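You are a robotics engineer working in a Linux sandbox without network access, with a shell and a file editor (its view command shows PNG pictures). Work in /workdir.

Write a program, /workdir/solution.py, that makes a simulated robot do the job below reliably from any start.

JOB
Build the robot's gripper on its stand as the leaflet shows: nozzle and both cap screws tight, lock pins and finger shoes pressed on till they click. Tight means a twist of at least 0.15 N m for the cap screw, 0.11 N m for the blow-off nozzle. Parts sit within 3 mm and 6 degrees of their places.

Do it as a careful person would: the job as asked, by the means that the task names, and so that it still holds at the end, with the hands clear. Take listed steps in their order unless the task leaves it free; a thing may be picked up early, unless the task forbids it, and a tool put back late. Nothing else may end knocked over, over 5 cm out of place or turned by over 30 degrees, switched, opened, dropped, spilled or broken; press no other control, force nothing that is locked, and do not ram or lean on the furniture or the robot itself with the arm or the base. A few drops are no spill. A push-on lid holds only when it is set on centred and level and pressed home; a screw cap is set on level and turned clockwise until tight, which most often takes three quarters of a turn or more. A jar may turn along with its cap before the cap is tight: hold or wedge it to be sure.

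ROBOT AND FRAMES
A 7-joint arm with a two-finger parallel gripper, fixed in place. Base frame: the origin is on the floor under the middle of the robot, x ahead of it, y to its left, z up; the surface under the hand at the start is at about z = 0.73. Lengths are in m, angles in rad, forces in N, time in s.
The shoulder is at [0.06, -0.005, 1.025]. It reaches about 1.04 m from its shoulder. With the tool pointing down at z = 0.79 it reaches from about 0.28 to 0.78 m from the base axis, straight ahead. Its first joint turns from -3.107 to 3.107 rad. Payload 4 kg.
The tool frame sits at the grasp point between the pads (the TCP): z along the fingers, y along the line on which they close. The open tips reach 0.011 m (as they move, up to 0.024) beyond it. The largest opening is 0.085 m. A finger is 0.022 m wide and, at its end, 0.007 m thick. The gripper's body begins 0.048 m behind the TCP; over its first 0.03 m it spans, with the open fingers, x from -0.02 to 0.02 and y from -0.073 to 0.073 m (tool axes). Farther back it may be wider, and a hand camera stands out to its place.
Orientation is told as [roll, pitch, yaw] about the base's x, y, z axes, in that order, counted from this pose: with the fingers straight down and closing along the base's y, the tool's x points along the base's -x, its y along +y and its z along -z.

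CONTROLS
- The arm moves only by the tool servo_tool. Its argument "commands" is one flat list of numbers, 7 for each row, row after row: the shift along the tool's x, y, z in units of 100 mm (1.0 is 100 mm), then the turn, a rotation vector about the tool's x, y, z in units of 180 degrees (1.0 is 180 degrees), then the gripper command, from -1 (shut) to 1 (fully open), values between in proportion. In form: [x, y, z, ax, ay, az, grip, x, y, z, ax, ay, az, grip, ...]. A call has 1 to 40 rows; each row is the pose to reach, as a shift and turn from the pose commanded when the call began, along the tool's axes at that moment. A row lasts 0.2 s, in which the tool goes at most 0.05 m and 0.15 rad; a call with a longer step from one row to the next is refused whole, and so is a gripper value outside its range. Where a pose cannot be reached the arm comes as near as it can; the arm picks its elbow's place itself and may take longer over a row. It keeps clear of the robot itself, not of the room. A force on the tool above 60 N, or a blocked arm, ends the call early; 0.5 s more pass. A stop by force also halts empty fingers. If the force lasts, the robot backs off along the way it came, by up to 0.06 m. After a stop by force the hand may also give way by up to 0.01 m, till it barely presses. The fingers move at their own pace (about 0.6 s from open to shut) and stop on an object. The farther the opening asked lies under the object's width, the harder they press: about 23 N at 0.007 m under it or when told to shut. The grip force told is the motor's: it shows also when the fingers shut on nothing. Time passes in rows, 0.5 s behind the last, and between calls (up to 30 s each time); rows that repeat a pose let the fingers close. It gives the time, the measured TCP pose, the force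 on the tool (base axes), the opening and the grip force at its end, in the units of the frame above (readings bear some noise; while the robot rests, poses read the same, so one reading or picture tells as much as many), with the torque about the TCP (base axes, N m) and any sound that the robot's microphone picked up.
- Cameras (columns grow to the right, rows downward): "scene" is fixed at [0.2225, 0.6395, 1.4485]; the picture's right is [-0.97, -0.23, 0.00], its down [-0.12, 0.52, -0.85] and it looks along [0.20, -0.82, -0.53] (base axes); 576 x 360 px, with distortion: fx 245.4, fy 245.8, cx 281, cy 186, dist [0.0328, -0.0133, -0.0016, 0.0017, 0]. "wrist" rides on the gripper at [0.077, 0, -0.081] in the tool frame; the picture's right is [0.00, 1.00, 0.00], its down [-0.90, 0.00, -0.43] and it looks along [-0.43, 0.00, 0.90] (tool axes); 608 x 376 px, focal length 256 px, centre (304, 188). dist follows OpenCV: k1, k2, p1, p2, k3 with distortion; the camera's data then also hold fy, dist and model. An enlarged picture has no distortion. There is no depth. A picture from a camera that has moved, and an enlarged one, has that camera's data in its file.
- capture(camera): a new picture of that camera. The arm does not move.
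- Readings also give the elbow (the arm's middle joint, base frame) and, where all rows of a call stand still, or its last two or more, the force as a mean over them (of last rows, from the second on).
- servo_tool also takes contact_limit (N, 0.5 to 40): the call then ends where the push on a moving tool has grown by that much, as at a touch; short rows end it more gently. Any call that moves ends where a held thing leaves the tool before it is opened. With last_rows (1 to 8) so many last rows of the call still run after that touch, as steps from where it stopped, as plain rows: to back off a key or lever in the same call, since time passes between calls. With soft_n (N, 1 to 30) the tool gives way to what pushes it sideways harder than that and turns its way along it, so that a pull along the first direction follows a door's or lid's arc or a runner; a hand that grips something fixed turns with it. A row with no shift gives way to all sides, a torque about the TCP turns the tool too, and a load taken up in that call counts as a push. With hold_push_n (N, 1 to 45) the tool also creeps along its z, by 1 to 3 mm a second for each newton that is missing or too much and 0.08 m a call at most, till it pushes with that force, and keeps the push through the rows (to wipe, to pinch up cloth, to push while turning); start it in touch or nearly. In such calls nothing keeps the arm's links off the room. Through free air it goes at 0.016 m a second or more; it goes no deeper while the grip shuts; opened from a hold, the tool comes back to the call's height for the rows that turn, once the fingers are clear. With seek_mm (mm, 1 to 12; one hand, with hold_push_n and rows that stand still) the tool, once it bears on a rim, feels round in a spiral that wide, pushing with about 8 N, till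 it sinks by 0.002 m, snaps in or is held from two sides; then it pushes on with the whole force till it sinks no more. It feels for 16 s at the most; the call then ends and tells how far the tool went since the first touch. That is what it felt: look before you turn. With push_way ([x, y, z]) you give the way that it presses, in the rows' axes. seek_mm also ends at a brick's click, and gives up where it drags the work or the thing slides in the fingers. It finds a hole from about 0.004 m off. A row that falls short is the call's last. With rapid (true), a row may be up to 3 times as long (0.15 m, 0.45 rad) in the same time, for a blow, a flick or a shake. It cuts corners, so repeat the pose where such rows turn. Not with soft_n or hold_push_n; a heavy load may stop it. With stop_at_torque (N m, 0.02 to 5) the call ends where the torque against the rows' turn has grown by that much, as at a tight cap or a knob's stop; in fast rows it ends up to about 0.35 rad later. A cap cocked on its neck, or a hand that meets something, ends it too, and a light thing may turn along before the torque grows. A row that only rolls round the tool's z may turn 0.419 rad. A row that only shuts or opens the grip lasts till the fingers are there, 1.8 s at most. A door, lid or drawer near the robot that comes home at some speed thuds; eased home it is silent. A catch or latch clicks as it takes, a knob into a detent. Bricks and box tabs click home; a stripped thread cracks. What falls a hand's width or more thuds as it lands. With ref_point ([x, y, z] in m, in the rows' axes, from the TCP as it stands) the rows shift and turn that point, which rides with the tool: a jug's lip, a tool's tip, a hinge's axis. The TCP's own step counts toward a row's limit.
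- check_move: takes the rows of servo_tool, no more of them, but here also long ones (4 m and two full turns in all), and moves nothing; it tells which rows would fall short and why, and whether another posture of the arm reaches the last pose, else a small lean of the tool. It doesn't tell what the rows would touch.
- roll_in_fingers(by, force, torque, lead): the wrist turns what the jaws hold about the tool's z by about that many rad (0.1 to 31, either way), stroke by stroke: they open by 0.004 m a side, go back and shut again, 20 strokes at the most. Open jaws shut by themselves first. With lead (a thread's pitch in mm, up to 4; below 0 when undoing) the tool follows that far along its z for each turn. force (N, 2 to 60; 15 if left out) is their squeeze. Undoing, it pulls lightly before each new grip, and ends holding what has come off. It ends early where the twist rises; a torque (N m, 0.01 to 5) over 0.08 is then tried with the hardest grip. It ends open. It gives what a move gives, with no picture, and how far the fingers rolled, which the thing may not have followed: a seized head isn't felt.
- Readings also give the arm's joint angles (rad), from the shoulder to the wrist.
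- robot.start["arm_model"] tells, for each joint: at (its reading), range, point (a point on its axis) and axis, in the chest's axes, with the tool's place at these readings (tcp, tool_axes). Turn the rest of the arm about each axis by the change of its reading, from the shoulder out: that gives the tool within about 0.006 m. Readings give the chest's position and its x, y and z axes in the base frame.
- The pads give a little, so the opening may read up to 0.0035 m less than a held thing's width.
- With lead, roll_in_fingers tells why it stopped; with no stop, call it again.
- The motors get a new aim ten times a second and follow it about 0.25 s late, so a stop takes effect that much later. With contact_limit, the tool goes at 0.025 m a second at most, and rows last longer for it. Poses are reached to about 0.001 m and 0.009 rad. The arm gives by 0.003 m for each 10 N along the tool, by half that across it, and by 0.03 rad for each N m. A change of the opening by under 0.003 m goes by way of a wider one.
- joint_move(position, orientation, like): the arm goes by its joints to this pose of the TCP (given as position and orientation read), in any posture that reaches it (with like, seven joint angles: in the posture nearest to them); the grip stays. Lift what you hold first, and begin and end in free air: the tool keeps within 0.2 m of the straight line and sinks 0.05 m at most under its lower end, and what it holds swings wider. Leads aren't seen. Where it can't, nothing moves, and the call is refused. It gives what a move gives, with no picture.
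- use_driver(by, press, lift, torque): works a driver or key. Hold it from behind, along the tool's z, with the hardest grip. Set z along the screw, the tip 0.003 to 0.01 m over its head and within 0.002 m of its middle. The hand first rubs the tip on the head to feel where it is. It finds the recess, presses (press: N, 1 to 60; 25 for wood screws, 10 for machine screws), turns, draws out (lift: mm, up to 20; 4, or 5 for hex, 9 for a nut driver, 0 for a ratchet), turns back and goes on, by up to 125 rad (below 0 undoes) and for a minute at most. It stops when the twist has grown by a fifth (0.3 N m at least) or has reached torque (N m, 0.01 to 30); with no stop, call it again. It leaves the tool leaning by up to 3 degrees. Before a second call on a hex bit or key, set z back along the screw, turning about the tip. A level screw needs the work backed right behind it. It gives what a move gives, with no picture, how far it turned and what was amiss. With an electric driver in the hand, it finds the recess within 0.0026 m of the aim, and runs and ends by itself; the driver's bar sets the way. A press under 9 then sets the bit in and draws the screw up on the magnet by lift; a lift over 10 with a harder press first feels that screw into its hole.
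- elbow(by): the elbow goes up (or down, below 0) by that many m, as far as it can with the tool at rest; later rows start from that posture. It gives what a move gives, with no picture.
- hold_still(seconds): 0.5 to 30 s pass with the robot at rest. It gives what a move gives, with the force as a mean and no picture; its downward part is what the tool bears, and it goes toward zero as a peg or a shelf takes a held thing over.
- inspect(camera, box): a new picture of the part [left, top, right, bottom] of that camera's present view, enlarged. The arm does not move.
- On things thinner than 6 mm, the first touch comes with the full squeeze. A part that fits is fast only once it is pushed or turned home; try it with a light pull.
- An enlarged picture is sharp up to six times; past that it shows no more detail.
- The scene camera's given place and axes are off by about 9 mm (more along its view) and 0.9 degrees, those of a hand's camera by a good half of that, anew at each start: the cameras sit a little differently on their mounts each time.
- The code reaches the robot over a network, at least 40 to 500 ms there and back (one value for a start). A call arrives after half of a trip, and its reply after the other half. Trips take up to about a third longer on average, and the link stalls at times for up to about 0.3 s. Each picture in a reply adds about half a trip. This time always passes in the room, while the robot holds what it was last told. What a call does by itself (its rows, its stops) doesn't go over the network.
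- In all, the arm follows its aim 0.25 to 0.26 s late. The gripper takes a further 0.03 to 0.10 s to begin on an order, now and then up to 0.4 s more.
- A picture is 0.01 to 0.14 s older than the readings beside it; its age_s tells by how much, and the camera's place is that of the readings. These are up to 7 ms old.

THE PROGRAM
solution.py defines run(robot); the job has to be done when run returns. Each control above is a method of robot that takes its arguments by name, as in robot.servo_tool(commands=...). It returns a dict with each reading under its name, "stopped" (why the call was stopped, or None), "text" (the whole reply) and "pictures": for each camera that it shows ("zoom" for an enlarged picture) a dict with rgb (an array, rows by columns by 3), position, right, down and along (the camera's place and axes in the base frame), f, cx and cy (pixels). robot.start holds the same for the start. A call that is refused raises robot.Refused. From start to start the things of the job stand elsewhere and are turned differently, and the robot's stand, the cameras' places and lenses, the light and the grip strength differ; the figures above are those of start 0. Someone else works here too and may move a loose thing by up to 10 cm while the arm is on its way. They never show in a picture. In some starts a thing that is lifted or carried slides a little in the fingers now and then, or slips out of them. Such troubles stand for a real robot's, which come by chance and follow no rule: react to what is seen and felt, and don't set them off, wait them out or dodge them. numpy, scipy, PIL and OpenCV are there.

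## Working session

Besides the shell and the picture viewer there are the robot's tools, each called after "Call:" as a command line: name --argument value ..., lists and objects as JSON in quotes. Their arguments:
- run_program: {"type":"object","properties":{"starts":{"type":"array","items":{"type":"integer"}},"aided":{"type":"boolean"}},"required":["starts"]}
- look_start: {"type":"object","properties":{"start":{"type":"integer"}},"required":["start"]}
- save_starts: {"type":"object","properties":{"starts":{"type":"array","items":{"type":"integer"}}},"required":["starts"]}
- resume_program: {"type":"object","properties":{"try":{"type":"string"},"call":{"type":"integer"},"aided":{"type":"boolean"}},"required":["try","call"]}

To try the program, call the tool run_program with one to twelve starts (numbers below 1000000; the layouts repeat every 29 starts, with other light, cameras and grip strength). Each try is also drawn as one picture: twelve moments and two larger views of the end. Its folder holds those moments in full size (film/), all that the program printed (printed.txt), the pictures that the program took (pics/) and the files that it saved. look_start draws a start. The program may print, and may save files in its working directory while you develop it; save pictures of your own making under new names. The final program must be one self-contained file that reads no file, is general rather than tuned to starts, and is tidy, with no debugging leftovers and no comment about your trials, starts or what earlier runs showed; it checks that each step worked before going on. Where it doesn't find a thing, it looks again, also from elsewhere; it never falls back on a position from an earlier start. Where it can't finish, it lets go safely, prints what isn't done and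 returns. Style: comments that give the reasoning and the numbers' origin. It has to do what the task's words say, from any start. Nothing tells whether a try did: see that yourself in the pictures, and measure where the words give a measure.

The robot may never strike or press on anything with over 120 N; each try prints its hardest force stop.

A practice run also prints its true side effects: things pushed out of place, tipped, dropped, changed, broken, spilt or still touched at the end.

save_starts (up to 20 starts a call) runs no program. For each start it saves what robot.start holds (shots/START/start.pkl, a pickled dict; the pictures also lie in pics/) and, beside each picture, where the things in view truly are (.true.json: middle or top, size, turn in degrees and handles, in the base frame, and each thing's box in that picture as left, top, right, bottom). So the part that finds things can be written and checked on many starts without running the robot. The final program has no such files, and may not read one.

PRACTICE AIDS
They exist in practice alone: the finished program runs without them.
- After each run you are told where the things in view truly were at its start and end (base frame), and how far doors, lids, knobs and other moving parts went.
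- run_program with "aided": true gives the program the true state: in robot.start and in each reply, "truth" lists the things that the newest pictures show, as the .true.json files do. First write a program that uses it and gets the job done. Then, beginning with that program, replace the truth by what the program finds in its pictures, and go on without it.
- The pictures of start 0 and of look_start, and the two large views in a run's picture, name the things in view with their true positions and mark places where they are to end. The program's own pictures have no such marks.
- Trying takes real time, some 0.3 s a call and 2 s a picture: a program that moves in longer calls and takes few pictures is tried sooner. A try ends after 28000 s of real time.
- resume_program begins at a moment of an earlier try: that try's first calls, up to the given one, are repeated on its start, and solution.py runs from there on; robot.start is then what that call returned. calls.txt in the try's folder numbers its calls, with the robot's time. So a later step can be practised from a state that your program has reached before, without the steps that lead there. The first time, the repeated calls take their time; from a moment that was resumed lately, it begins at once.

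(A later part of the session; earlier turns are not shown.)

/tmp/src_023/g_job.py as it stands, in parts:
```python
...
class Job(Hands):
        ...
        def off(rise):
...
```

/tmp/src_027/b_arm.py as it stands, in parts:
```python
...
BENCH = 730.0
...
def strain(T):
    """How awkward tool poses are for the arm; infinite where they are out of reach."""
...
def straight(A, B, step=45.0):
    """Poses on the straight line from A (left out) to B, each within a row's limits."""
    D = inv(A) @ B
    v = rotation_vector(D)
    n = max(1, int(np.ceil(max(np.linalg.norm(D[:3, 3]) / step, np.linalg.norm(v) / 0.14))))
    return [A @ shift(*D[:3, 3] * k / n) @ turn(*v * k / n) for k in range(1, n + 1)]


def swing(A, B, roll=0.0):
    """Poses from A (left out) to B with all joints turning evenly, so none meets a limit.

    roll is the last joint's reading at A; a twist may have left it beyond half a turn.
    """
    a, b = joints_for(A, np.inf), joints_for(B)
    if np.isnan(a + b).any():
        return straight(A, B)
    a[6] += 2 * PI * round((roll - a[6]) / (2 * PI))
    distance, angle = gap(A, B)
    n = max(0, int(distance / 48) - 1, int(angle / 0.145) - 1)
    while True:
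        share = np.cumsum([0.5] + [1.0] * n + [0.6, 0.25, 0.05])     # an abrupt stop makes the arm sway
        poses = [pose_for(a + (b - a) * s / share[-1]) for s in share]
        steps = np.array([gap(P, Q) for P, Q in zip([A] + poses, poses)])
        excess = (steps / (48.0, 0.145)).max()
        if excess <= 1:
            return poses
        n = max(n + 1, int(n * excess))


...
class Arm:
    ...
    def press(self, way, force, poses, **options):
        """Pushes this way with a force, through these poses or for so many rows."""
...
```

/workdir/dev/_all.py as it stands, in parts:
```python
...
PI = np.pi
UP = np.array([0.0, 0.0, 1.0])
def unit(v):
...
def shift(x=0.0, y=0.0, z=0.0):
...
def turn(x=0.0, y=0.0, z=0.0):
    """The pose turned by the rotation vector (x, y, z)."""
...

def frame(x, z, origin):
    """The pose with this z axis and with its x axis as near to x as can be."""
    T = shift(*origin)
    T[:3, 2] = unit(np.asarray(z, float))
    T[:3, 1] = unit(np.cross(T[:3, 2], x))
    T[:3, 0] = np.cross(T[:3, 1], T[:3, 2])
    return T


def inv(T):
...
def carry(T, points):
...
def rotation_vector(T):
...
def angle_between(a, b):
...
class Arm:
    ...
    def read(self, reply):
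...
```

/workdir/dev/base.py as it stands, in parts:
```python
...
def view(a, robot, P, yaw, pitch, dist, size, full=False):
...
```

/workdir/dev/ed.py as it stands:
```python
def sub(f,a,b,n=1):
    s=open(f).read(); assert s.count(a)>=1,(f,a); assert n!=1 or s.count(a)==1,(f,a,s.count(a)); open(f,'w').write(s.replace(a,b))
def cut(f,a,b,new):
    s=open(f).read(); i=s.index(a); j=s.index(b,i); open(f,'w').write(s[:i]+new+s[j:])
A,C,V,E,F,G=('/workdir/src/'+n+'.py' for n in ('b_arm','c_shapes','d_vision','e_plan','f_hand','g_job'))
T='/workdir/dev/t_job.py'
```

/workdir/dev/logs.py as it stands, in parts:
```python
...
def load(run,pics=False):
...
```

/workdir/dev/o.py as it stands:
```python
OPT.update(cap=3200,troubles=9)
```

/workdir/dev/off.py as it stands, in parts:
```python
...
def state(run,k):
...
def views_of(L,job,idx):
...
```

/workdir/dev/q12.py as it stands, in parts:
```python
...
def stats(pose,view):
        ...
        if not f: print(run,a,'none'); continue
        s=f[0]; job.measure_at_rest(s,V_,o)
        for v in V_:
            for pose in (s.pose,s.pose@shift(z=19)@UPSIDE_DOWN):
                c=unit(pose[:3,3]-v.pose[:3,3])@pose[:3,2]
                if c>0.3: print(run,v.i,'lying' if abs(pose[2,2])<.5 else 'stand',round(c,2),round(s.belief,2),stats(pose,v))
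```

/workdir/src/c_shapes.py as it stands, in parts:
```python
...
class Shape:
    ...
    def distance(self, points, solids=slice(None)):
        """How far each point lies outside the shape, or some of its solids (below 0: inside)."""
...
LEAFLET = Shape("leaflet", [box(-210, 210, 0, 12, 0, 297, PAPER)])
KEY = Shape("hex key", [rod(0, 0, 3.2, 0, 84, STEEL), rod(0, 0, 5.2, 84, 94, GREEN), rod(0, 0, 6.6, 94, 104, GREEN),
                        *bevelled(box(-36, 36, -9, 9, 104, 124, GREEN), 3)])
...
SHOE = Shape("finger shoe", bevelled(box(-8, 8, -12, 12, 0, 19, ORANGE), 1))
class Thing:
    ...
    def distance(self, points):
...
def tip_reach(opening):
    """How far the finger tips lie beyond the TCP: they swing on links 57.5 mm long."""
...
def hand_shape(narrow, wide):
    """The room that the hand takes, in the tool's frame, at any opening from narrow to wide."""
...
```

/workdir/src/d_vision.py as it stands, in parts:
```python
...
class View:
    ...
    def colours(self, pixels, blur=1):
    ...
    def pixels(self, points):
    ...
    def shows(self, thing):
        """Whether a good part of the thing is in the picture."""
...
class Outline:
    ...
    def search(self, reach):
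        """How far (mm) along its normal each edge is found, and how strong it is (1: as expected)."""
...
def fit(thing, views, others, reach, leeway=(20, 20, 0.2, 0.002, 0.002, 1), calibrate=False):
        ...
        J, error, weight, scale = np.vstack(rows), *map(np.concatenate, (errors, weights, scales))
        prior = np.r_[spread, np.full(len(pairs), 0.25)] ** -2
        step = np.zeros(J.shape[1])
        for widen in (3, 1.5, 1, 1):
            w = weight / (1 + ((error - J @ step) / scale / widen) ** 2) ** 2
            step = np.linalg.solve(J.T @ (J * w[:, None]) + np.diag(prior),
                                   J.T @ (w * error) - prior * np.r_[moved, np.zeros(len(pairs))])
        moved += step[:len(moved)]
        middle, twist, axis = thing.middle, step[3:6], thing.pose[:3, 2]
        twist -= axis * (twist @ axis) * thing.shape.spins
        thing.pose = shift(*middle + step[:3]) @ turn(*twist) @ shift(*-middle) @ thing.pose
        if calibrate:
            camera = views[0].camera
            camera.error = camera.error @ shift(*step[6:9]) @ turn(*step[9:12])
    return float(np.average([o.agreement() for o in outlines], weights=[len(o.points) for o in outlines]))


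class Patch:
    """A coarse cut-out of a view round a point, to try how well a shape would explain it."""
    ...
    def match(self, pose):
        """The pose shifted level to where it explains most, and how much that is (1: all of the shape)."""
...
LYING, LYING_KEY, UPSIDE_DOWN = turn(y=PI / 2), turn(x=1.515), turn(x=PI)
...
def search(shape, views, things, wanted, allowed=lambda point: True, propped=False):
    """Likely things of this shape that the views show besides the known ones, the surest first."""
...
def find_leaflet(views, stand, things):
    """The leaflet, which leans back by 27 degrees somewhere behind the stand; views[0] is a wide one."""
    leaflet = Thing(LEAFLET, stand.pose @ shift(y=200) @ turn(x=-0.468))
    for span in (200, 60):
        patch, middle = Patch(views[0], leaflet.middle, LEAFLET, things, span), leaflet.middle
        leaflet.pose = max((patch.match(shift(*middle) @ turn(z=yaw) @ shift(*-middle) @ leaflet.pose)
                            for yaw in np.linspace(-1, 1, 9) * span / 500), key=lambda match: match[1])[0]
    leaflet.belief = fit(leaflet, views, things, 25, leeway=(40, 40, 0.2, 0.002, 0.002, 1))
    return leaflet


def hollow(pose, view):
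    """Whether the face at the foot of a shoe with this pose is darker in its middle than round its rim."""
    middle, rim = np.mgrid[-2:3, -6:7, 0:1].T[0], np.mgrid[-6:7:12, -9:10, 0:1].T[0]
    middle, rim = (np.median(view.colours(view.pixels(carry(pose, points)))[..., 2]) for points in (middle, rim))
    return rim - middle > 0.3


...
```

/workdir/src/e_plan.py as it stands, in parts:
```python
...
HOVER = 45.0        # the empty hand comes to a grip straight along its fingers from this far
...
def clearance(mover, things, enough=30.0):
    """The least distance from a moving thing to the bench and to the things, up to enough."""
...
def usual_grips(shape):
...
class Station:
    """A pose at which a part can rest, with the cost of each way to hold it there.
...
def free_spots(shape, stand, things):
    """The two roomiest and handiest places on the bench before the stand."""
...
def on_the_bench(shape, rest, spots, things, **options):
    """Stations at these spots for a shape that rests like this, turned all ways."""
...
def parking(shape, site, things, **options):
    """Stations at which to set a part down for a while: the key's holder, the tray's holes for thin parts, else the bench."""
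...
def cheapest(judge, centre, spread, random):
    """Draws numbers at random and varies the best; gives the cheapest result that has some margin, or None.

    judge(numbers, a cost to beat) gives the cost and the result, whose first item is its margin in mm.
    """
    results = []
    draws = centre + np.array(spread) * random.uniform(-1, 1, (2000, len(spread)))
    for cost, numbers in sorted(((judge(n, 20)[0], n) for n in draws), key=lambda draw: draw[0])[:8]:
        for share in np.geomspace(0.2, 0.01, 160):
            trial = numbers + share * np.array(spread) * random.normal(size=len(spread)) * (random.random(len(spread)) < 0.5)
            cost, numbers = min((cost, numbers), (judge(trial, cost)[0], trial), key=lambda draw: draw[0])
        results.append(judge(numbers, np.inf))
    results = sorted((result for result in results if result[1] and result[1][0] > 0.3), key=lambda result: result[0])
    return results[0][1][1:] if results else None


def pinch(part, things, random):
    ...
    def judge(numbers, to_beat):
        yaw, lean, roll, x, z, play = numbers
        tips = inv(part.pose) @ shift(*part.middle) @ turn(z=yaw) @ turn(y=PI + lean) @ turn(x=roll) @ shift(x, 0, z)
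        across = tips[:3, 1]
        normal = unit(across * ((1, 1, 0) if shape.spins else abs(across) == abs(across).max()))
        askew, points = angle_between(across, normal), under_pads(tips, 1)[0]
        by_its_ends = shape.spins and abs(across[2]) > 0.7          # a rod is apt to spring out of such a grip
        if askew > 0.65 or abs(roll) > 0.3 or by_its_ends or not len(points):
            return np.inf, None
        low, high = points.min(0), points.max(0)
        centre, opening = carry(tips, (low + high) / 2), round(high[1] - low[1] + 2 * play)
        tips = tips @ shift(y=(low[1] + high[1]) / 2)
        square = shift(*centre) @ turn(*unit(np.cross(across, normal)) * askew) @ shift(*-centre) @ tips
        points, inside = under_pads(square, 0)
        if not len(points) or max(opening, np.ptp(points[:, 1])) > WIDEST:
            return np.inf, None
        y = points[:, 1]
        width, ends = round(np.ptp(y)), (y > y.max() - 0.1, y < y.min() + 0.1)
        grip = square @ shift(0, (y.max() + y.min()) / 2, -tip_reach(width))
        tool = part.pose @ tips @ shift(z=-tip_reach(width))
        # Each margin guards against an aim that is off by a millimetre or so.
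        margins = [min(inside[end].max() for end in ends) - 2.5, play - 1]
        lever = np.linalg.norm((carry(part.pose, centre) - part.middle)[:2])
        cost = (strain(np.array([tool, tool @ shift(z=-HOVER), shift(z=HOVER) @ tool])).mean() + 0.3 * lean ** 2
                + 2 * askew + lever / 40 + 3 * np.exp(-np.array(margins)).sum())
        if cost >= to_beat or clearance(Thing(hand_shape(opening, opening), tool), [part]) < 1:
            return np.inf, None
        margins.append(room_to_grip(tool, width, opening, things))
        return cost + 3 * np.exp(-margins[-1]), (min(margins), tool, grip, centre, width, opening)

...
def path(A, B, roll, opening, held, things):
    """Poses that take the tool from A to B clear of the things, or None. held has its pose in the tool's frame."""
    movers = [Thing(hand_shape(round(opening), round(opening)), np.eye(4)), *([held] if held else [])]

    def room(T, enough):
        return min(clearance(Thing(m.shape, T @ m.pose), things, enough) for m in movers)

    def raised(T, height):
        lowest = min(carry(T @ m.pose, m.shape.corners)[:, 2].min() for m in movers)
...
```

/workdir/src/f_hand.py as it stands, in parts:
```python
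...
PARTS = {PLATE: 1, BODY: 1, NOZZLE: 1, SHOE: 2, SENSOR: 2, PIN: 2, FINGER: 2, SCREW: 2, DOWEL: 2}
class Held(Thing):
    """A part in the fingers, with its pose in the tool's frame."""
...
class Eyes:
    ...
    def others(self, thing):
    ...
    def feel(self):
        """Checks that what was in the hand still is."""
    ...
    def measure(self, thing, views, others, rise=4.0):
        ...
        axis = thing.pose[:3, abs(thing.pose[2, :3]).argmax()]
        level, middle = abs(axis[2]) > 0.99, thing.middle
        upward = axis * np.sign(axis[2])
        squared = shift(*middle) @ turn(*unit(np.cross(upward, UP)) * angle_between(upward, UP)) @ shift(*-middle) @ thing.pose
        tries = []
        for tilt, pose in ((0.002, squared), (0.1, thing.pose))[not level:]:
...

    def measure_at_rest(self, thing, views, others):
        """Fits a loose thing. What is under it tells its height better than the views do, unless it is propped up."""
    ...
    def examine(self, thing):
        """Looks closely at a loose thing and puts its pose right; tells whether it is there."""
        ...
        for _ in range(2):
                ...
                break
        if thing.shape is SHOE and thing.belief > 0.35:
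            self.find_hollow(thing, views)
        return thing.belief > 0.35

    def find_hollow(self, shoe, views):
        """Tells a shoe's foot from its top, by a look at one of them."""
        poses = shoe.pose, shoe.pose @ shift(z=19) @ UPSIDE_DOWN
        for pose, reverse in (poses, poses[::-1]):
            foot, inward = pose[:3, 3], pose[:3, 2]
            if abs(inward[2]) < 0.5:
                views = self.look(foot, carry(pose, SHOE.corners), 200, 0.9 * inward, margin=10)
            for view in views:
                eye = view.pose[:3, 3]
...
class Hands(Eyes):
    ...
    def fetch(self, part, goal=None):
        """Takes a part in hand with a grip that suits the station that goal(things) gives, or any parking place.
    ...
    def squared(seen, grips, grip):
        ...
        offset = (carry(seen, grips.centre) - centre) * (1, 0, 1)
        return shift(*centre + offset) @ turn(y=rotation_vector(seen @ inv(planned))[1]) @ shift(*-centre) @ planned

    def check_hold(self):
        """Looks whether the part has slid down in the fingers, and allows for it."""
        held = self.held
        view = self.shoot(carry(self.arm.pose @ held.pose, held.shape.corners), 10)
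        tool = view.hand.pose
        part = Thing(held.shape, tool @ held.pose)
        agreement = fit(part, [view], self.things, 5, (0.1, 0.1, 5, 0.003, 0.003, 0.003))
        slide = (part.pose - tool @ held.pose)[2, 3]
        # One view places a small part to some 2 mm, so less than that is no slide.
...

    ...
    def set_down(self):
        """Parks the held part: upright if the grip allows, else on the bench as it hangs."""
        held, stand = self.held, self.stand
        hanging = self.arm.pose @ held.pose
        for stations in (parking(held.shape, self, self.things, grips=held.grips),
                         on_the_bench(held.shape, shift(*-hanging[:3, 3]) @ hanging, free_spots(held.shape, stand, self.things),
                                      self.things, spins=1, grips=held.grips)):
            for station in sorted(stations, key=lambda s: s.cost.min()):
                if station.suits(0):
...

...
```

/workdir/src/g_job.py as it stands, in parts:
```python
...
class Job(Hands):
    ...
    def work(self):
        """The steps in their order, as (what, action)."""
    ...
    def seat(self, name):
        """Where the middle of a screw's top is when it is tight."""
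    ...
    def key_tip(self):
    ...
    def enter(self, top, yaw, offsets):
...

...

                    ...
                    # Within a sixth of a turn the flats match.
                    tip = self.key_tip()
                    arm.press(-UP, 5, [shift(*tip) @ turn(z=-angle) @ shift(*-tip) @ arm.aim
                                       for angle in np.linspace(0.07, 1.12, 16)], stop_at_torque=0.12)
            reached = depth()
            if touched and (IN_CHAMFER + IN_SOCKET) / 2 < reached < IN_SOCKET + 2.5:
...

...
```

```bash
cd /workdir; python3 - <<'EOF'
exec(open('/workdir/dev/ed.py').read())
sub(V,'''    middle, rim = (np.median(view.colours(view.pixels(carry(pose, points)))[..., 2]) for points in (middle, rim))
    return rim - middle > 0.3
''','''    middle, rim = (view.colours(view.pixels(carry(pose, points))) @ (2 / 3, -1 / 3, 1) for points in (middle, rim))
    return np.median(rim) - np.percentile(middle, 25) > 0.12        # logs of red; a closed face gives about 0
''')
sub(F,'''        if thing.shape is SHOE and thing.belief > 0.35:
            self.find_hollow(thing, views)
        return thing.belief > 0.35

    def find_hollow(self, shoe, views):
        """Tells a shoe's foot from its top, by a look at one of them."""
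''','''        if thing.shape is SHOE and thing.belief > 0.35:
            self.find_hollow(thing, views)
        return thing.belief > 0.35

    def find_hollow(self, shoe, views):
        """A shoe is nearly a cube: finds which side it rests on, and tells its foot from its top by a look at one of them."""
        for rival in [Thing(SHOE, shoe.pose @ shift(*SHOE.middle) @ turn(*axis * PI / 2) @ shift(*-SHOE.middle))
                      for axis in np.eye(3)]:
            self.measure_at_rest(rival, views, self.others(shoe))
            if rival.belief > shoe.belief:
                shoe.pose, shoe.belief = rival.pose, rival.belief
''')
EOF
python3 - <<'EOF'
s=open('/workdir/dev/q12.py').read()
s=s.replace("job.measure_at_rest(s,V_,o)\n","""job.measure_at_rest(s,V_,o); bs=[s.belief]
        for rival in [Thing(SHOE, s.pose @ shift(*SHOE.middle) @ turn(*axis * PI / 2) @ shift(*-SHOE.middle)) for axis in np.eye(3)]:
            job.measure_at_rest(rival,V_[:2],o); bs.append(rival.belief)
            if rival.belief>s.belief: s.pose,s.belief=rival.pose,rival.belief
""").replace("stats(pose,v))","stats(pose,v),hollow(pose,v),np.round(bs,2))")
open('/workdir/dev/q12.py','w').write(s)
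EOF
python3 dev/q12.py 027_start39
```

```text
031_start1 166 lying 0.46 0.92 [0.42 0.4  0.49] True [0.77 0.3  0.92 0.4 ]
031_start1 168 lying 0.68 0.92 [0.15 0.29 0.56] True [0.77 0.3  0.92 0.4 ]
031_start1 189 stand 1.0 0.94 [0.79 1.01 1.08] True [0.94 0.54 0.73 0.  ]
031_start1 191 stand 0.84 0.94 [1.3  1.21 1.31] True [0.94 0.54 0.73 0.  ]
031_start13 162 lying 0.68 0.91 [0.22 0.28 0.44] True [0.91 0.45 0.72 0.56]
031_start13 180 stand 1.0 0.9 [0.57 0.83 0.93] True [0.9  0.51 0.75 0.3 ]
031_start13 184 stand 0.87 0.9 [1.24 1.25 1.43] True [0.9  0.51 0.75 0.3 ]
030_start35 918 lying 0.66 0.91 [-0.04 -0.02  0.  ] False [0.91 0.12 0.6  0.72]
030_start35 940 lying 0.66 0.89 [-0.1  -0.07 -0.06] False [0.89 0.46 0.58 0.5 ]
030_start35 962 lying 0.66 0.85 [-0.08 -0.07 -0.04] False [0.69 0.47 0.85 0.43]
030_start35 986 lying 0.66 0.84 [-0.1  -0.09 -0.07] False [0.65 0.43 0.84 0.33]
030_start35 1009 lying 0.66 0.89 [-0.16 -0.18 -0.17] False [0.89 0.31 0.58 0.5 ]
030_start35 824 stand 1.0 0.93 [-0.01  0.    0.  ] False [0.93 0.71 0.6  0.36]
030_start35 828 stand 0.86 0.93 [-0.02  0.    0.  ] False [0.93 0.71 0.6  0.36]
027_start39 794 stand 1.0 0.84 [0.44 0.62 0.65] True [0.84 0.69 0.56 0.16]
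027_start39 798 stand 0.85 0.84 [1.01 0.81 0.91] True [0.84 0.69 0.56 0.16]
027_start39 800 stand 0.56 0.84 [1.22 1.14 1.34] True [0.84 0.69 0.56 0.16]
027_start39 816 stand 0.99 0.9 [0.55 0.75 0.78] True [0.9  0.81 0.6  0.1 ]
027_start39 820 stand 0.86 0.9 [0.92 0.95 1.15] True [0.9  0.81 0.6  0.1 ]
027_start39 844 lying 0.44 0.87 [-0.02 -0.01  0.01] False [0.87 0.68 0.53 0.38]
```

```bash
cd /workdir; python3 - <<'EOF'
exec(open('/workdir/dev/ed.py').read())
sub(F,"            if rival.belief > shoe.belief:\n","            if rival.belief > shoe.belief + 0.05:\n")
EOF
cat > dev/q13.py <<'EOF'
exec(open('/workdir/dev/off.py').read())
import re
for run in sys.argv[1:]:
    L=logs.load(run,'names'); T=open(f'/workdir/runs/{run}/trace.txt',errors='ignore').read().split('\n')
    for k in (18,19):
        try: job=state(run,k)
        except Exception: continue
        i=next(i for i,l in enumerate(T) if f'== {k} ' in l); l=next(l for l in T[i:] if 'measure finger shoe' in l); n=int(l[1:].split()[0])
        w=np.array([float(x) for x in re.search(r'shoe \[(.*?)\]',l)[1].split()])
        s=min((t for t in job.loose if t.shape is SHOE),key=lambda t:np.linalg.norm(carry(inv(job.stand.pose),t.middle)-w)); o=job.others(s)
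        V_=views_of(L,job,range(n-5,n+1))[-2:]; job.measure_at_rest(s,V_,o); bs=[s.belief]
        for rival in [Thing(SHOE, s.pose @ shift(*SHOE.middle) @ turn(*axis * PI / 2) @ shift(*-SHOE.middle)) for axis in np.eye(3)]:
            job.measure_at_rest(rival,V_,o); bs.append(rival.belief)
        pose=s.pose@shift(z=19)@UPSIDE_DOWN
        middle, rim = np.mgrid[-2:3, -6:7, 0:1].T[0], np.mgrid[-6:7:12, -9:10, 0:1].T[0]
        h=[]
        for view in V_:
            m,r=(view.colours(view.pixels(carry(pose, points))) @ (2 / 3, -1 / 3, 1) for points in (middle, rim)); h.append(np.median(r)-np.percentile(m,25))
        print(run,k,np.round(bs,2),np.round(h,2),flush=True)
EOF
python3 dev/q13.py $(ls runs | grep '^030_\|^029_')
```

```text
029_start33 18 [0.93 0.55 0.6  0.27] [0.01 0.  ]
029_start33 19 [0.95 0.88 0.64 0.2 ] [ 0. -0.]
029_start41 18 [0.89 0.67 0.59 0.47] [0.   0.01]
029_start41 19 [0.96 0.57 0.74 0.33] [0. 0.]
029_start46 18 [0.86 0.43 0.61 0.31] [ 0.01 -0.01]
029_start46 19 [0. 0. 0. 0.] [-0.  0.]
029_start48 18 [0.99 0.76 0.59 0.  ] [0. 0.]
029_start48 19 [0.91 0.64 0.61 0.32] [0. 0.]
029_start52 18 [0.96 0.55 0.74 0.28] [0.01 0.01]
029_start52 19 [0.99 0.77 0.65 0.33] [0. 0.]
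029_start63 18 [0.89 0.45 0.61 0.13] [0. 0.]
029_start63 19 [0.95 0.64 0.62 0.35] [-0.  0.]
029_start72 18 [0.98 0.53 0.71 0.14] [0.01 0.  ]
029_start72 19 [0.9  0.73 0.57 0.35] [0.02 0.01]
029_start82 18 [0.89 0.52 0.73 0.24] [0.01 0.  ]
029_start82 19 [0.92 0.45 0.63 0.27] [0. 0.]
029_start86 18 [0.95 0.48 0.6  0.38] [ 0.01 -0.  ]
029_start86 19 [0.94 0.7  0.6  0.39] [0. 0.]
030_start29 18 [0.98 0.76 0.59 0.2 ] [ 0.01 -0.01]
030_start29 19 [0.91 0.65 0.64 0.26] [0.01 0.  ]
030_start30 18 [0.95 0.49 0.68 0.28] [ 0.01 -0.01]
030_start30 19 [0.86 0.35 0.59 0.25] [ 0.   -0.03]
030_start31 18 [0.94 0.89 0.57 0.31] [0.01 0.  ]
030_start31 19 [0.92 0.49 0.68 0.37] [0.01 0.  ]
030_start35 18 [0.93 0.71 0.61 0.36] [0. 0.]
030_start36 18 [0.94 0.6  0.62 0.34] [0. 0.]
030_start36 19 [0.95 0.66 0.63 0.33] [0.01 0.01]
030_start38 18 [0.97 0.85 0.42 0.37] [0. 0.]
030_start38 19 [0.91 0.48 0.59 0.35] [0. 0.]
030_start42 18 [0.9  0.47 0.62 0.34] [ 0.02 -0.01]
030_start42 19 [0.88 0.42 0.71 0.31] [0.01 0.  ]
030_start45 18 [0.93 0.43 0.68 0.37] [ 0.01 -0.  ]
030_start45 19 [0.96 0.43 0.63 0.38] [0.01 0.  ]
030_start49 18 [0.93 0.69 0.6  0.41] [0.   0.01]
030_start49 19 [0.98 0.73 0.58 0.29] [0. 0.]
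030_start55 18 [0.97 0.57 0.75 0.15] [ 0. -0.]
030_start55 19 [0.95 0.47 0.7  0.27] [0.   0.01]
030_start73 18 [0.97 0.53 0.73 0.3 ] [0.   0.01]
030_start73 19 [0.91 0.81 0.6  0.31] [ 0.   -0.01]
030_start79 18 [0.95 0.53 0.74 0.22] [0.01 0.  ]
030_start79 19 [0.94 0.6  0.61 0.36] [0.01 0.  ]
```

```bash
cd /workdir; cat dev/build.py; python3 dev/build.py; wc solution.py; awk 'length>125' solution.py | wc -l; awk 'length>130' solution.py | cut -c1-170; python3 -m pyflakes solution.py 2>&1 | head; grep -n 'open(\|import\|print' solution.py; python3 - <<'EOF'
import ast,re,collections
s=open('/workdir/solution.py').read(); t=ast.parse(s)
names=collections.Counter(re.findall(r'[A-Za-z_]\w*',s))
for n in ast.walk(t):
    if isinstance(n,(ast.FunctionDef,ast.ClassDef)) and names[n.name]<2: print('unused',n.name)
    if isinstance(n,ast.Name) and isinstance(n.ctx,ast.Store) and names[n.id]<2: print('unused var',n.id)
    if isinstance(n,ast.Attribute) and isinstance(n.ctx,ast.Store) and names[n.attr]<2: print('unused attr',n.attr)
    if isinstance(n,ast.FunctionDef):
        body=ast.unparse(n)
        for a in n.args.args:
            if len(re.findall(r'\b'+a.arg+r'\b',body))<2 and a.arg!='self': print('unused arg',n.name,a.arg)
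EOF
```

```text
"""usage: build.py [extra files]; no extras -> final program"""
import sys,glob
ex=sys.argv[1:]
out=''.join(open(f).read() for f in sorted(glob.glob('/workdir/src/*.py')))
if ex: out+=open('/workdir/dev/record.py').read()+''.join(open(f).read() for f in ex)
open('/workdir/solution.py','w').write(out.rstrip()+'\n')
  2120  15062 115194 solution.py
9
        tool = shift(*point) @ turn(z=course + PI * (side > 0)) @ turn(y=PI + lean) @ shift(0, -opening / 2 - 4, -tip_reach(opening))
python3.13: No module named pyflakes
2:import functools
3:import itertools
5:import cv2
6:import numpy as np
7:from scipy.sparse.csgraph import dijkstra
8:from scipy.spatial.transform import Rotation
1857:                    print(f"Trouble with {what}: {trouble}.")
1860:                print("Not done: " + ", ".join(what for what, _ in steps[index:]) + ".")
```

```bash
cd /workdir; awk 'length>122 {print FILENAME": "length": "$0}' src/*.py | cut -c1-190; grep -n 'kept\b' src/*.py | head -3; sed -n 1,12p solution.py
```

```text
src/d_vision.py: 124:         self.hand = Thing(hand_shape(round(opening), round(opening)), shift(z=camera.rise) @ self.given @ inv(camera.MOUNT))
src/e_plan.py: 124:         for a, b, points in ((mover, things[index], things[index].shape.skin), (things[index], mover, mover.shape.corners)):
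src/e_plan.py: 124:         self.shape, self.pose, self.depth, self.things, self.grips = shape, pose, depth, things, grips or usual_grips(shape)
src/e_plan.py: 123:         self.cost = (strain(tools) + strain(tools @ shift(z=-HOVER)) + strain(shift(*self.way * (depth + 20)) @ tools)) / 3
src/e_plan.py: 124:     room = np.min([t.distance(spots + 10 * UP) for t in things], axis=0) - np.hypot(*(shape.high.max(0) - shape.middle)[:2])
src/e_plan.py: 126:     """Stations at which to set a part down for a while: the key's holder, the tray's holes for thin parts, else the bench."""
src/e_plan.py: 125:             trial = numbers + share * np.array(spread) * random.normal(size=len(spread)) * (random.random(len(spread)) < 0.5)
src/e_plan.py: 123:     found = cheapest(judge, (0, 0, 0, 0, 0, 3.5), (PI, 1.2, 0.3, 11 + shape.radius / 3, shape.radius / 2 + 6, 2.5), random)
src/e_plan.py: 133:         tool = shift(*point) @ turn(z=course + PI * (side > 0)) @ turn(y=PI + lean) @ shift(0, -opening / 2 - 4, -tip_reach(opening))
src/e_plan.py: 123:         hemmed = 25 - min(t.distance([part.middle + way * (length + 11 + part.shape.radius) + 20 * UP])[0] for t in things)
src/e_plan.py: 128:         tries = (shift(*UP * max(BENCH + height - lowest, 0) + outward * k * s) @ T for k in range(0, 200, 15) for s in (-1, 1))
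src/f_hand.py: 124:                 elif self.examine(thing) and (shape not in PARTS or clearance(thing, others, 4) < 4 or thing.belief > 0.65):
src/f_hand.py: 123:             spots = near * (1, 1, 0) + BENCH * UP + np.outer((-60, 0, 60), self.stand.pose[:3, 1] + self.stand.pose[:3, 0])
src/f_hand.py: 127:         """A view of the thing from above, and one from the side from which the least of it is hidden (choice 1: the other)."""
src/f_hand.py: 127:         squared = shift(*middle) @ turn(*unit(np.cross(upward, UP)) * angle_between(upward, UP)) @ shift(*-middle) @ thing.pose
src/f_hand.py: 126:         """A shoe is nearly a cube: finds which side it rests on, and tells its foot from its top by a look at one of them."""
src/f_hand.py: 127:             self.held = Held(part, self.squared(inv(arm.pose) @ pose, grips, grip), grips.centre, grips.width[grip], arm.width)
src/f_hand.py: 128:                          on_the_bench(held.shape, shift(*-hanging[:3, 3]) @ hanging, free_spots(held.shape, stand, self.things),
src/g_job.py: 123:                 part.pose = frame(seen.pose[:3, 0], UP, (*seen.middle[:2], 0)) @ shift(*-part.shape.middle[:2], pose[2, 3])
src/g_job.py: 124:         # The hand may lean a little, in the way that has the camera look down along the key; so it can swing farthest, too.
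src/g_job.py: 125:         self.fetch(self.key, lambda things: Station(KEY, shift(*self.seat(names[0]) + 8 * UP), 0, things, allowed, spins=12))
src/g_job.py: 127:         """Turns the key from yaw a to b, following the thread, with centre its tip's place at yaw 0; gives the yaw reached."""
src/f_hand.py:158:        kept = []
src/f_hand.py:160:            if len(kept) < wanted and all(np.linalg.norm(t.middle - thing.middle) > shape.radius / 2 for t in kept):
src/f_hand.py:166:                    kept.append(thing)
"""Builds the gripper on its stand as the leaflet shows."""
import functools
import itertools

import cv2
import numpy as np
from scipy.sparse.csgraph import dijkstra
from scipy.spatial.transform import Rotation

# ---------------------------------------------------------------- geometry
# All lengths are in mm and all poses are 4 x 4 matrices; only Arm and View speak in metres.
```

```bash
cd /workdir; python3 - <<'EOF'
exec(open('/workdir/dev/ed.py').read())
H='/workdir/src/0_head.py'
sub(H,'''"""Builds the gripper on its stand as the leaflet shows."""
''','''"""Builds the gripper on its stand as the leaflet shows.

Every thing has a model of boxes and rods, whose edges are fitted to pictures of the wrist camera; the stand
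serves to calibrate that camera. Grips and ways are planned clear of these models, and a part that lies or is
hard to get at is set down and gripped anew. Parts go in by feel. Each step is checked by a look, a click or
the torque, and is done again if it did not work.
"""
''')
sub(A,'''def frame(x, z, origin):''','''def pivot(point, vector):
    """The turn by a rotation vector about a point."""
    return shift(*point) @ turn(*vector) @ shift(*-point)


def frame(x, z, origin):''')
sub(V,'''        self.hand = Thing(hand_shape(round(opening), round(opening)), shift(z=camera.rise) @ self.given @ inv(camera.MOUNT))
''','''        tool = shift(z=camera.rise) @ self.given @ inv(camera.MOUNT)
        self.hand = Thing(hand_shape(round(opening), round(opening)), tool)
''')
sub(V,'''        middle, twist, axis = thing.middle, step[3:6], thing.pose[:3, 2]
''','''        twist, axis = step[3:6], thing.pose[:3, 2]
''')
sub(V,"thing.pose = shift(*middle + step[:3]) @ turn(*twist) @ shift(*-middle) @ thing.pose","thing.pose = shift(*step[:3]) @ pivot(thing.middle, twist) @ thing.pose")
sub(V,'''        patch, middle = Patch(views[0], leaflet.middle, LEAFLET, things, span), leaflet.middle
        leaflet.pose = max((patch.match(shift(*middle) @ turn(z=yaw) @ shift(*-middle) @ leaflet.pose)
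''','''        patch = Patch(views[0], leaflet.middle, LEAFLET, things, span)
        leaflet.pose = max((patch.match(pivot(leaflet.middle, yaw * UP) @ leaflet.pose)
''')
sub(E,'''        for a, b, points in ((mover, things[index], things[index].shape.skin), (things[index], mover, mover.shape.corners)):
''','''        thing = things[index]
        for a, b, points in ((mover, thing, thing.shape.skin), (thing, mover, mover.shape.corners)):
''')
sub(E,'''        self.shape, self.pose, self.depth, self.things, self.grips = shape, pose, depth, things, grips or usual_grips(shape)
''','''        self.shape, self.pose, self.depth, self.things = shape, pose, depth, things
        self.grips = grips or usual_grips(shape)
''')
sub(E,'''        self.cost = (strain(tools) + strain(tools @ shift(z=-HOVER)) + strain(shift(*self.way * (depth + 20)) @ tools)) / 3
        self.cost += tilt ** 2 + 4 * roll
''','''        coming, leaving = tools @ shift(z=-HOVER), shift(*self.way * (depth + 20)) @ tools
        self.cost = (strain(tools) + strain(coming) + strain(leaving)) / 3 + tilt ** 2 + 4 * roll
''')
sub(E,'''    room = np.min([t.distance(spots + 10 * UP) for t in things], axis=0) - np.hypot(*(shape.high.max(0) - shape.middle)[:2])
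''','''    radius = np.hypot(*(shape.high.max(0) - shape.middle)[:2])
    room = np.min([t.distance(spots + 10 * UP) for t in things], axis=0) - radius
''')
sub(E,'''"""Stations at which to set a part down for a while: the key's holder, the tray's holes for thin parts, else the bench."""''',
      '''"""Stations at which to set a part down for a while: the key's holder, the tray's holes, else the bench."""''')
sub(E,'''            trial = numbers + share * np.array(spread) * random.normal(size=len(spread)) * (random.random(len(spread)) < 0.5)
''','''            trial = numbers + share * spread * random.normal(size=len(spread)) * (random.random(len(spread)) < 0.5)
''')
sub(E,'''    results = []
    draws = centre + np.array(spread) * random.uniform''','''    results, spread = [], np.array(spread)
    draws = centre + spread * random.uniform''')
sub(E,'''    found = cheapest(judge, (0, 0, 0, 0, 0, 3.5), (PI, 1.2, 0.3, 11 + shape.radius / 3, shape.radius / 2 + 6, 2.5), random)
''','''    spread = PI, 1.2, 0.3, 11 + shape.radius / 3, shape.radius / 2 + 6, 2.5
    found = cheapest(judge, (0, 0, 0, 0, 0, 3.5), spread, random)
''')
sub(E,"square = shift(*centre) @ turn(*unit(np.cross(across, normal)) * askew) @ shift(*-centre) @ tips","square = pivot(centre, unit(np.cross(across, normal)) * askew) @ tips")
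sub(E,'''        tool = shift(*point) @ turn(z=course + PI * (side > 0)) @ turn(y=PI + lean) @ shift(0, -opening / 2 - 4, -tip_reach(opening))
''','''        finger = shift(*point) @ turn(z=course + PI * (side > 0)) @ turn(y=PI + lean)
        tool = finger @ shift(0, -opening / 2 - 4, -tip_reach(opening))
''')
sub(E,'''        hemmed = 25 - min(t.distance([part.middle + way * (length + 11 + part.shape.radius) + 20 * UP])[0] for t in things)
''','''        above_end = part.middle + way * (length + 11 + part.shape.radius) + 20 * UP
        hemmed = 25 - min(t.distance([above_end])[0] for t in things)
''')
sub(E,'''        tries = (shift(*UP * max(BENCH + height - lowest, 0) + outward * k * s) @ T for k in range(0, 200, 15) for s in (-1, 1))
''','''        lift = UP * max(BENCH + height - lowest, 0)
        tries = (shift(*lift + outward * k * s) @ T for k in range(0, 200, 15) for s in (-1, 1))
''')
sub(F,'''                elif self.examine(thing) and (shape not in PARTS or clearance(thing, others, 4) < 4 or thing.belief > 0.65):
''','''                elif self.examine(thing) and (shape not in PARTS or clearance(thing, others, 4) < 4
                                              or thing.belief > 0.65):
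''')
sub(F,'''            spots = near * (1, 1, 0) + BENCH * UP + np.outer((-60, 0, 60), self.stand.pose[:3, 1] + self.stand.pose[:3, 0])
''','''            diagonal = self.stand.pose[:3, 0] + self.stand.pose[:3, 1]
            spots = near * (1, 1, 0) + BENCH * UP + np.outer((-60, 0, 60), diagonal)
''')
sub(F,'''"""A view of the thing from above, and one from the side from which the least of it is hidden (choice 1: the other)."""''',
      '''"""A view of the thing from above, and one from the side that hides least of it (choice 1: the other side)."""''')
sub(F,'''        level, middle = abs(axis[2]) > 0.99, thing.middle
        upward = axis * np.sign(axis[2])
        squared = shift(*middle) @ turn(*unit(np.cross(upward, UP)) * angle_between(upward, UP)) @ shift(*-middle) @ thing.pose
''','''        level, upward = abs(axis[2]) > 0.99, axis * np.sign(axis[2])
        squared = pivot(thing.middle, unit(np.cross(upward, UP)) * angle_between(upward, UP)) @ thing.pose
''')
sub(F,'''"""A shoe is nearly a cube: finds which side it rests on, and tells its foot from its top by a look at one of them."""
        for rival in [Thing(SHOE, shoe.pose @ shift(*SHOE.middle) @ turn(*axis * PI / 2) @ shift(*-SHOE.middle))
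                      for axis in np.eye(3)]:
''','''"""A shoe is nearly a cube: finds which side it rests on, and by a look at one end, which end is its foot."""
        for rival in [Thing(SHOE, shoe.pose @ pivot(SHOE.middle, axis * PI / 2)) for axis in np.eye(3)]:
''')
sub(F,'''            self.held = Held(part, self.squared(inv(arm.pose) @ pose, grips, grip), grips.centre, grips.width[grip], arm.width)
''','''            in_hand = self.squared(inv(arm.pose) @ pose, grips, grip)
            self.held = Held(part, in_hand, grips.centre, grips.width[grip], arm.width)
''')
sub(F,"return shift(*centre + offset) @ turn(y=rotation_vector(seen @ inv(planned))[1]) @ shift(*-centre) @ planned","return shift(*offset) @ pivot(centre, rotation_vector(seen @ inv(planned)) * (0, 1, 0)) @ planned")
sub(F,'''        held, stand = self.held, self.stand
        hanging = self.arm.pose @ held.pose
        for stations in (parking(held.shape, self, self.things, grips=held.grips),
                         on_the_bench(held.shape, shift(*-hanging[:3, 3]) @ hanging, free_spots(held.shape, stand, self.things),
                                      self.things, spins=1, grips=held.grips)):
''','''        held = self.held
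        hanging, spots = self.arm.pose @ held.pose, free_spots(held.shape, self.stand, self.things)
        hanging[:3, 3] = 0
        for stations in (parking(held.shape, self, self.things, grips=held.grips),
                         on_the_bench(held.shape, hanging, spots, self.things, spins=1, grips=held.grips)):
''')
sub(G,'''                part.pose = frame(seen.pose[:3, 0], UP, (*seen.middle[:2], 0)) @ shift(*-part.shape.middle[:2], pose[2, 3])
''','''                upright = frame(seen.pose[:3, 0], UP, (*seen.middle[:2], pose[2, 3]))
                part.pose = upright @ shift(*-part.shape.middle[:2])
''')
sub(G,'''        # The hand may lean a little, in the way that has the camera look down along the key; so it can swing farthest, too.
        allowed = usual_grips(KEY).steep & (usual_grips(KEY).poses[:, 2, 0] > -0.01)
        self.fetch(self.key, lambda things: Station(KEY, shift(*self.seat(names[0]) + 8 * UP), 0, things, allowed, spins=12))
''','''        # The hand may lean a little, in the way that has the camera look down along the key; so it swings farthest, too.
        grips, above = usual_grips(KEY), shift(*self.seat(names[0]) + 8 * UP)
        allowed = grips.steep & (grips.poses[:, 2, 0] > -0.01)
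        self.fetch(self.key, lambda things: Station(KEY, above, 0, things, allowed, spins=12))
''')
sub(G,'''"""Turns the key from yaw a to b, following the thread, with centre its tip's place at yaw 0; gives the yaw reached."""''',
      '''"""Turns the key from yaw a to b along the thread, with its tip at centre at yaw 0; gives the yaw reached."""''')
sub(G,'''                    tip = self.key_tip()
                    arm.press(-UP, 5, [shift(*tip) @ turn(z=-angle) @ shift(*-tip) @ arm.aim
                                       for angle in np.linspace(0.07, 1.12, 16)], stop_at_torque=0.12)
''','''                    poses = [pivot(self.key_tip(), -angle * UP) @ arm.aim for angle in np.linspace(0.07, 1.12, 16)]
                    arm.press(-UP, 5, poses, stop_at_torque=0.12)
''')
sub('/workdir/src/b_arm.py','''        n = max(0, int(distance / 48) - 1''','''        n = max(0, int(distance / 48) - 1''') if False else None
sub('/workdir/src/b_arm.py','''    """Poses on the straight line from A (left out) to B, each within a row's limits."""''','''    """Poses on the straight line from A (left out) to B, each within a row's limits of 50 mm and 0.15 rad."""''')
sub(E,'''    """Poses that take the tool from A to B clear''','''    """Poses that take the tool from A to B clear''')
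EOF
awk 'length>121 {print FILENAME": "length": "$0}' src/*.py | cut -c1-190; python3 dev/build.py dev/t_job.py dev/o.py; (time timeout 560 python3 dev/mock.py 3) 2>&1 | tail -8; cat dev/mock.py | head -30
```

```text
src/b_arm.py: 122:     within = (outward > 240) & (0.3 < q4) & (q4 < 2.35) & (abs(q5) < 2) & (0.25 < q6) & (q6 < 1.9) & (abs(q7) < most_roll)
src/d_vision.py: 124:         self.hand = Thing(hand_shape(round(opening), round(opening)), shift(z=camera.rise) @ self.given @ inv(camera.MOUNT))
src/d_vision.py: 122:     KEY: (GREEN, (0, 0, 116), 1500, [LYING_KEY, turn(x=1.25), turn(x=1.88), UPSIDE_DOWN]),       # the middle two: propped
src/e_plan.py: 124:         for a, b, points in ((mover, things[index], things[index].shape.skin), (things[index], mover, mover.shape.corners)):
src/e_plan.py: 124:         self.shape, self.pose, self.depth, self.things, self.grips = shape, pose, depth, things, grips or usual_grips(shape)
src/e_plan.py: 123:         self.cost = (strain(tools) + strain(tools @ shift(z=-HOVER)) + strain(shift(*self.way * (depth + 20)) @ tools)) / 3
src/e_plan.py: 124:     room = np.min([t.distance(spots + 10 * UP) for t in things], axis=0) - np.hypot(*(shape.high.max(0) - shape.middle)[:2])
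src/e_plan.py: 126:     """Stations at which to set a part down for a while: the key's holder, the tray's holes for thin parts, else the bench."""
src/e_plan.py: 125:             trial = numbers + share * np.array(spread) * random.normal(size=len(spread)) * (random.random(len(spread)) < 0.5)
src/e_plan.py: 123:     found = cheapest(judge, (0, 0, 0, 0, 0, 3.5), (PI, 1.2, 0.3, 11 + shape.radius / 3, shape.radius / 2 + 6, 2.5), random)
src/e_plan.py: 133:         tool = shift(*point) @ turn(z=course + PI * (side > 0)) @ turn(y=PI + lean) @ shift(0, -opening / 2 - 4, -tip_reach(opening))
src/e_plan.py: 123:         hemmed = 25 - min(t.distance([part.middle + way * (length + 11 + part.shape.radius) + 20 * UP])[0] for t in things)
src/e_plan.py: 128:         tries = (shift(*UP * max(BENCH + height - lowest, 0) + outward * k * s) @ T for k in range(0, 200, 15) for s in (-1, 1))
src/f_hand.py: 124:                 elif self.examine(thing) and (shape not in PARTS or clearance(thing, others, 4) < 4 or thing.belief > 0.65):
src/f_hand.py: 123:             spots = near * (1, 1, 0) + BENCH * UP + np.outer((-60, 0, 60), self.stand.pose[:3, 1] + self.stand.pose[:3, 0])
src/f_hand.py: 127:         """A view of the thing from above, and one from the side from which the least of it is hidden (choice 1: the other)."""
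src/f_hand.py: 127:         squared = shift(*middle) @ turn(*unit(np.cross(upward, UP)) * angle_between(upward, UP)) @ shift(*-middle) @ thing.pose
src/f_hand.py: 126:         """A shoe is nearly a cube: finds which side it rests on, and tells its foot from its top by a look at one of them."""
src/f_hand.py: 127:             self.held = Held(part, self.squared(inv(arm.pose) @ pose, grips, grip), grips.centre, grips.width[grip], arm.width)
src/f_hand.py: 128:                          on_the_bench(held.shape, shift(*-hanging[:3, 3]) @ hanging, free_spots(held.shape, stand, self.things),
src/g_job.py: 123:                 part.pose = frame(seen.pose[:3, 0], UP, (*seen.middle[:2], 0)) @ shift(*-part.shape.middle[:2], pose[2, 3])
src/g_job.py: 124:         # The hand may lean a little, in the way that has the camera look down along the key; so it can swing farthest, too.
src/g_job.py: 125:         self.fetch(self.key, lambda things: Station(KEY, shift(*self.seat(names[0]) + 8 * UP), 0, things, allowed, spins=12))
src/g_job.py: 127:         """Turns the key from yaw a to b, following the thread, with centre its tip's place at yaw 0; gives the yaw reached."""
547 calls, cpu 231

real	3m36.502s
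user	3m41.124s
sys	0m10.093s
"""kinematic stand-in for the robot: catches Python errors and planning gaps. usage: mock.py start [opt=val]"""
import sys,os,time,json,numpy as np,cv2
sys.path.insert(0,'/workdir/dev')
import p2,glob
src=''.join(open(f).read() for f in sorted(glob.glob('/workdir/src/*.py')))+open('/workdir/dev/record.py').read()+open('/workdir/dev/t_job.py').read()+"".join(open("/workdir/dev/"+a).read() for a in sys.argv[2:] if "=" not in a)
start=int(sys.argv[1]); d=f'/tmp/mock/{start}'; os.makedirs(d,exist_ok=True); os.chdir(d); open('sol.py','w').write(src)
TH0=p2.prep(start)
exec(compile(src,d+'/sol.py','exec'),globals())
for a in (a for a in sys.argv[2:] if "=" in a): OPT[a.split('=')[0]]=eval(a.split('=')[1])
TH=[Thing(SHAPES_[t.shape.name],t.pose) for t in TH0]
for t in TH:
    if abs(t.pose[2,3]-730)<1.1: t.pose[2,3]=730
mid=(LOOKS[:,:2]+LOOKS[:,2:4])/2; g=LOOKS[:,6]+np.log(MAT_RGB+8).mean()-mid.sum(1)/3
RGB=np.vstack([np.clip(np.exp(np.c_[g+mid[:,0],g,g+mid[:,1]])-8,0,255),[[25,25,25]]]); RGB[MAT]=MAT_RGB
class Mock:
    class Refused(Exception): pass
    def __init__(s):
        s.T=shift(506,-197,1046); s.T[:3,:3]=FINGERS_DOWN; s.w=85.; s.held=None; s.t=0; s.start=s.reply(); s.start['pictures']={'wrist':s.pic(256.5,304,188,608,376)}
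    def reply(s,stopped=None,text=''):
        return {'position':s.T[:3,3]/1000,'orientation':Rotation.from_matrix(s.T[:3,:3]@FINGERS_DOWN).as_euler('xyz'),'joint angles':[0]*7,'gripper_width':s.w/1000,'contact_force':[0,0,0],'wrist_torque':[0,0,0],'stopped':stopped,'text':text,'time':s.t}
    def pic(s,f,cx,cy,w,h):
        C=s.T@Camera.MOUNT; u,v=np.meshgrid(np.arange(w),np.arange(h)); r=unit(np.c_[(u.ravel()+.5-cx)/f,(v.ravel()+.5-cy)/f,np.ones(w*h)])@C[:3,:3].T
        m=np.concatenate([cast(TH,C[:3,3],q)[1] for q in np.array_split(r,8)])
        rgb=cv2.GaussianBlur(RGB[m].reshape(h,w,3),(0,0),.7)+np.random.normal(0,1.5,(h,w,3))
        return dict(rgb=np.clip(rgb,0,255).astype(np.uint8),f=f,cx=cx,cy=cy,position=C[:3,3]/1000,right=C[:3,0],down=C[:3,1],along=C[:3,2])
    def capture(s,camera): return {'pictures':{'wrist':s.pic(256.5,304,188,608,376)},'text':''}
    def inspect(s,camera,box):
        l,t,r,b=box; assert 0<=l<r<=608 and 0<=t<b<=376,box; k=min(6,480/max(r-l,b-t)); return {'pictures':{'zoom':s.pic(256.5*k,(304-l)*k,(188-t)*k,int((r-l)*k),int((b-t)*k))},'text':''}
    def joint_move(s,position,orientation,like):
        s.T=shift(*np.array(position)*1000); s.T[:3,:3]=Rotation.from_euler('xyz',orientation).as_matrix()@FINGERS_DOWN; return s.reply()
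Traceback (most recent call last):
  File "<stdin>", line 12, in <module>
  File "<string>", line 2, in sub
AssertionError: ('/workdir/src/b_arm.py', 'def frame(x, z, origin):')
```

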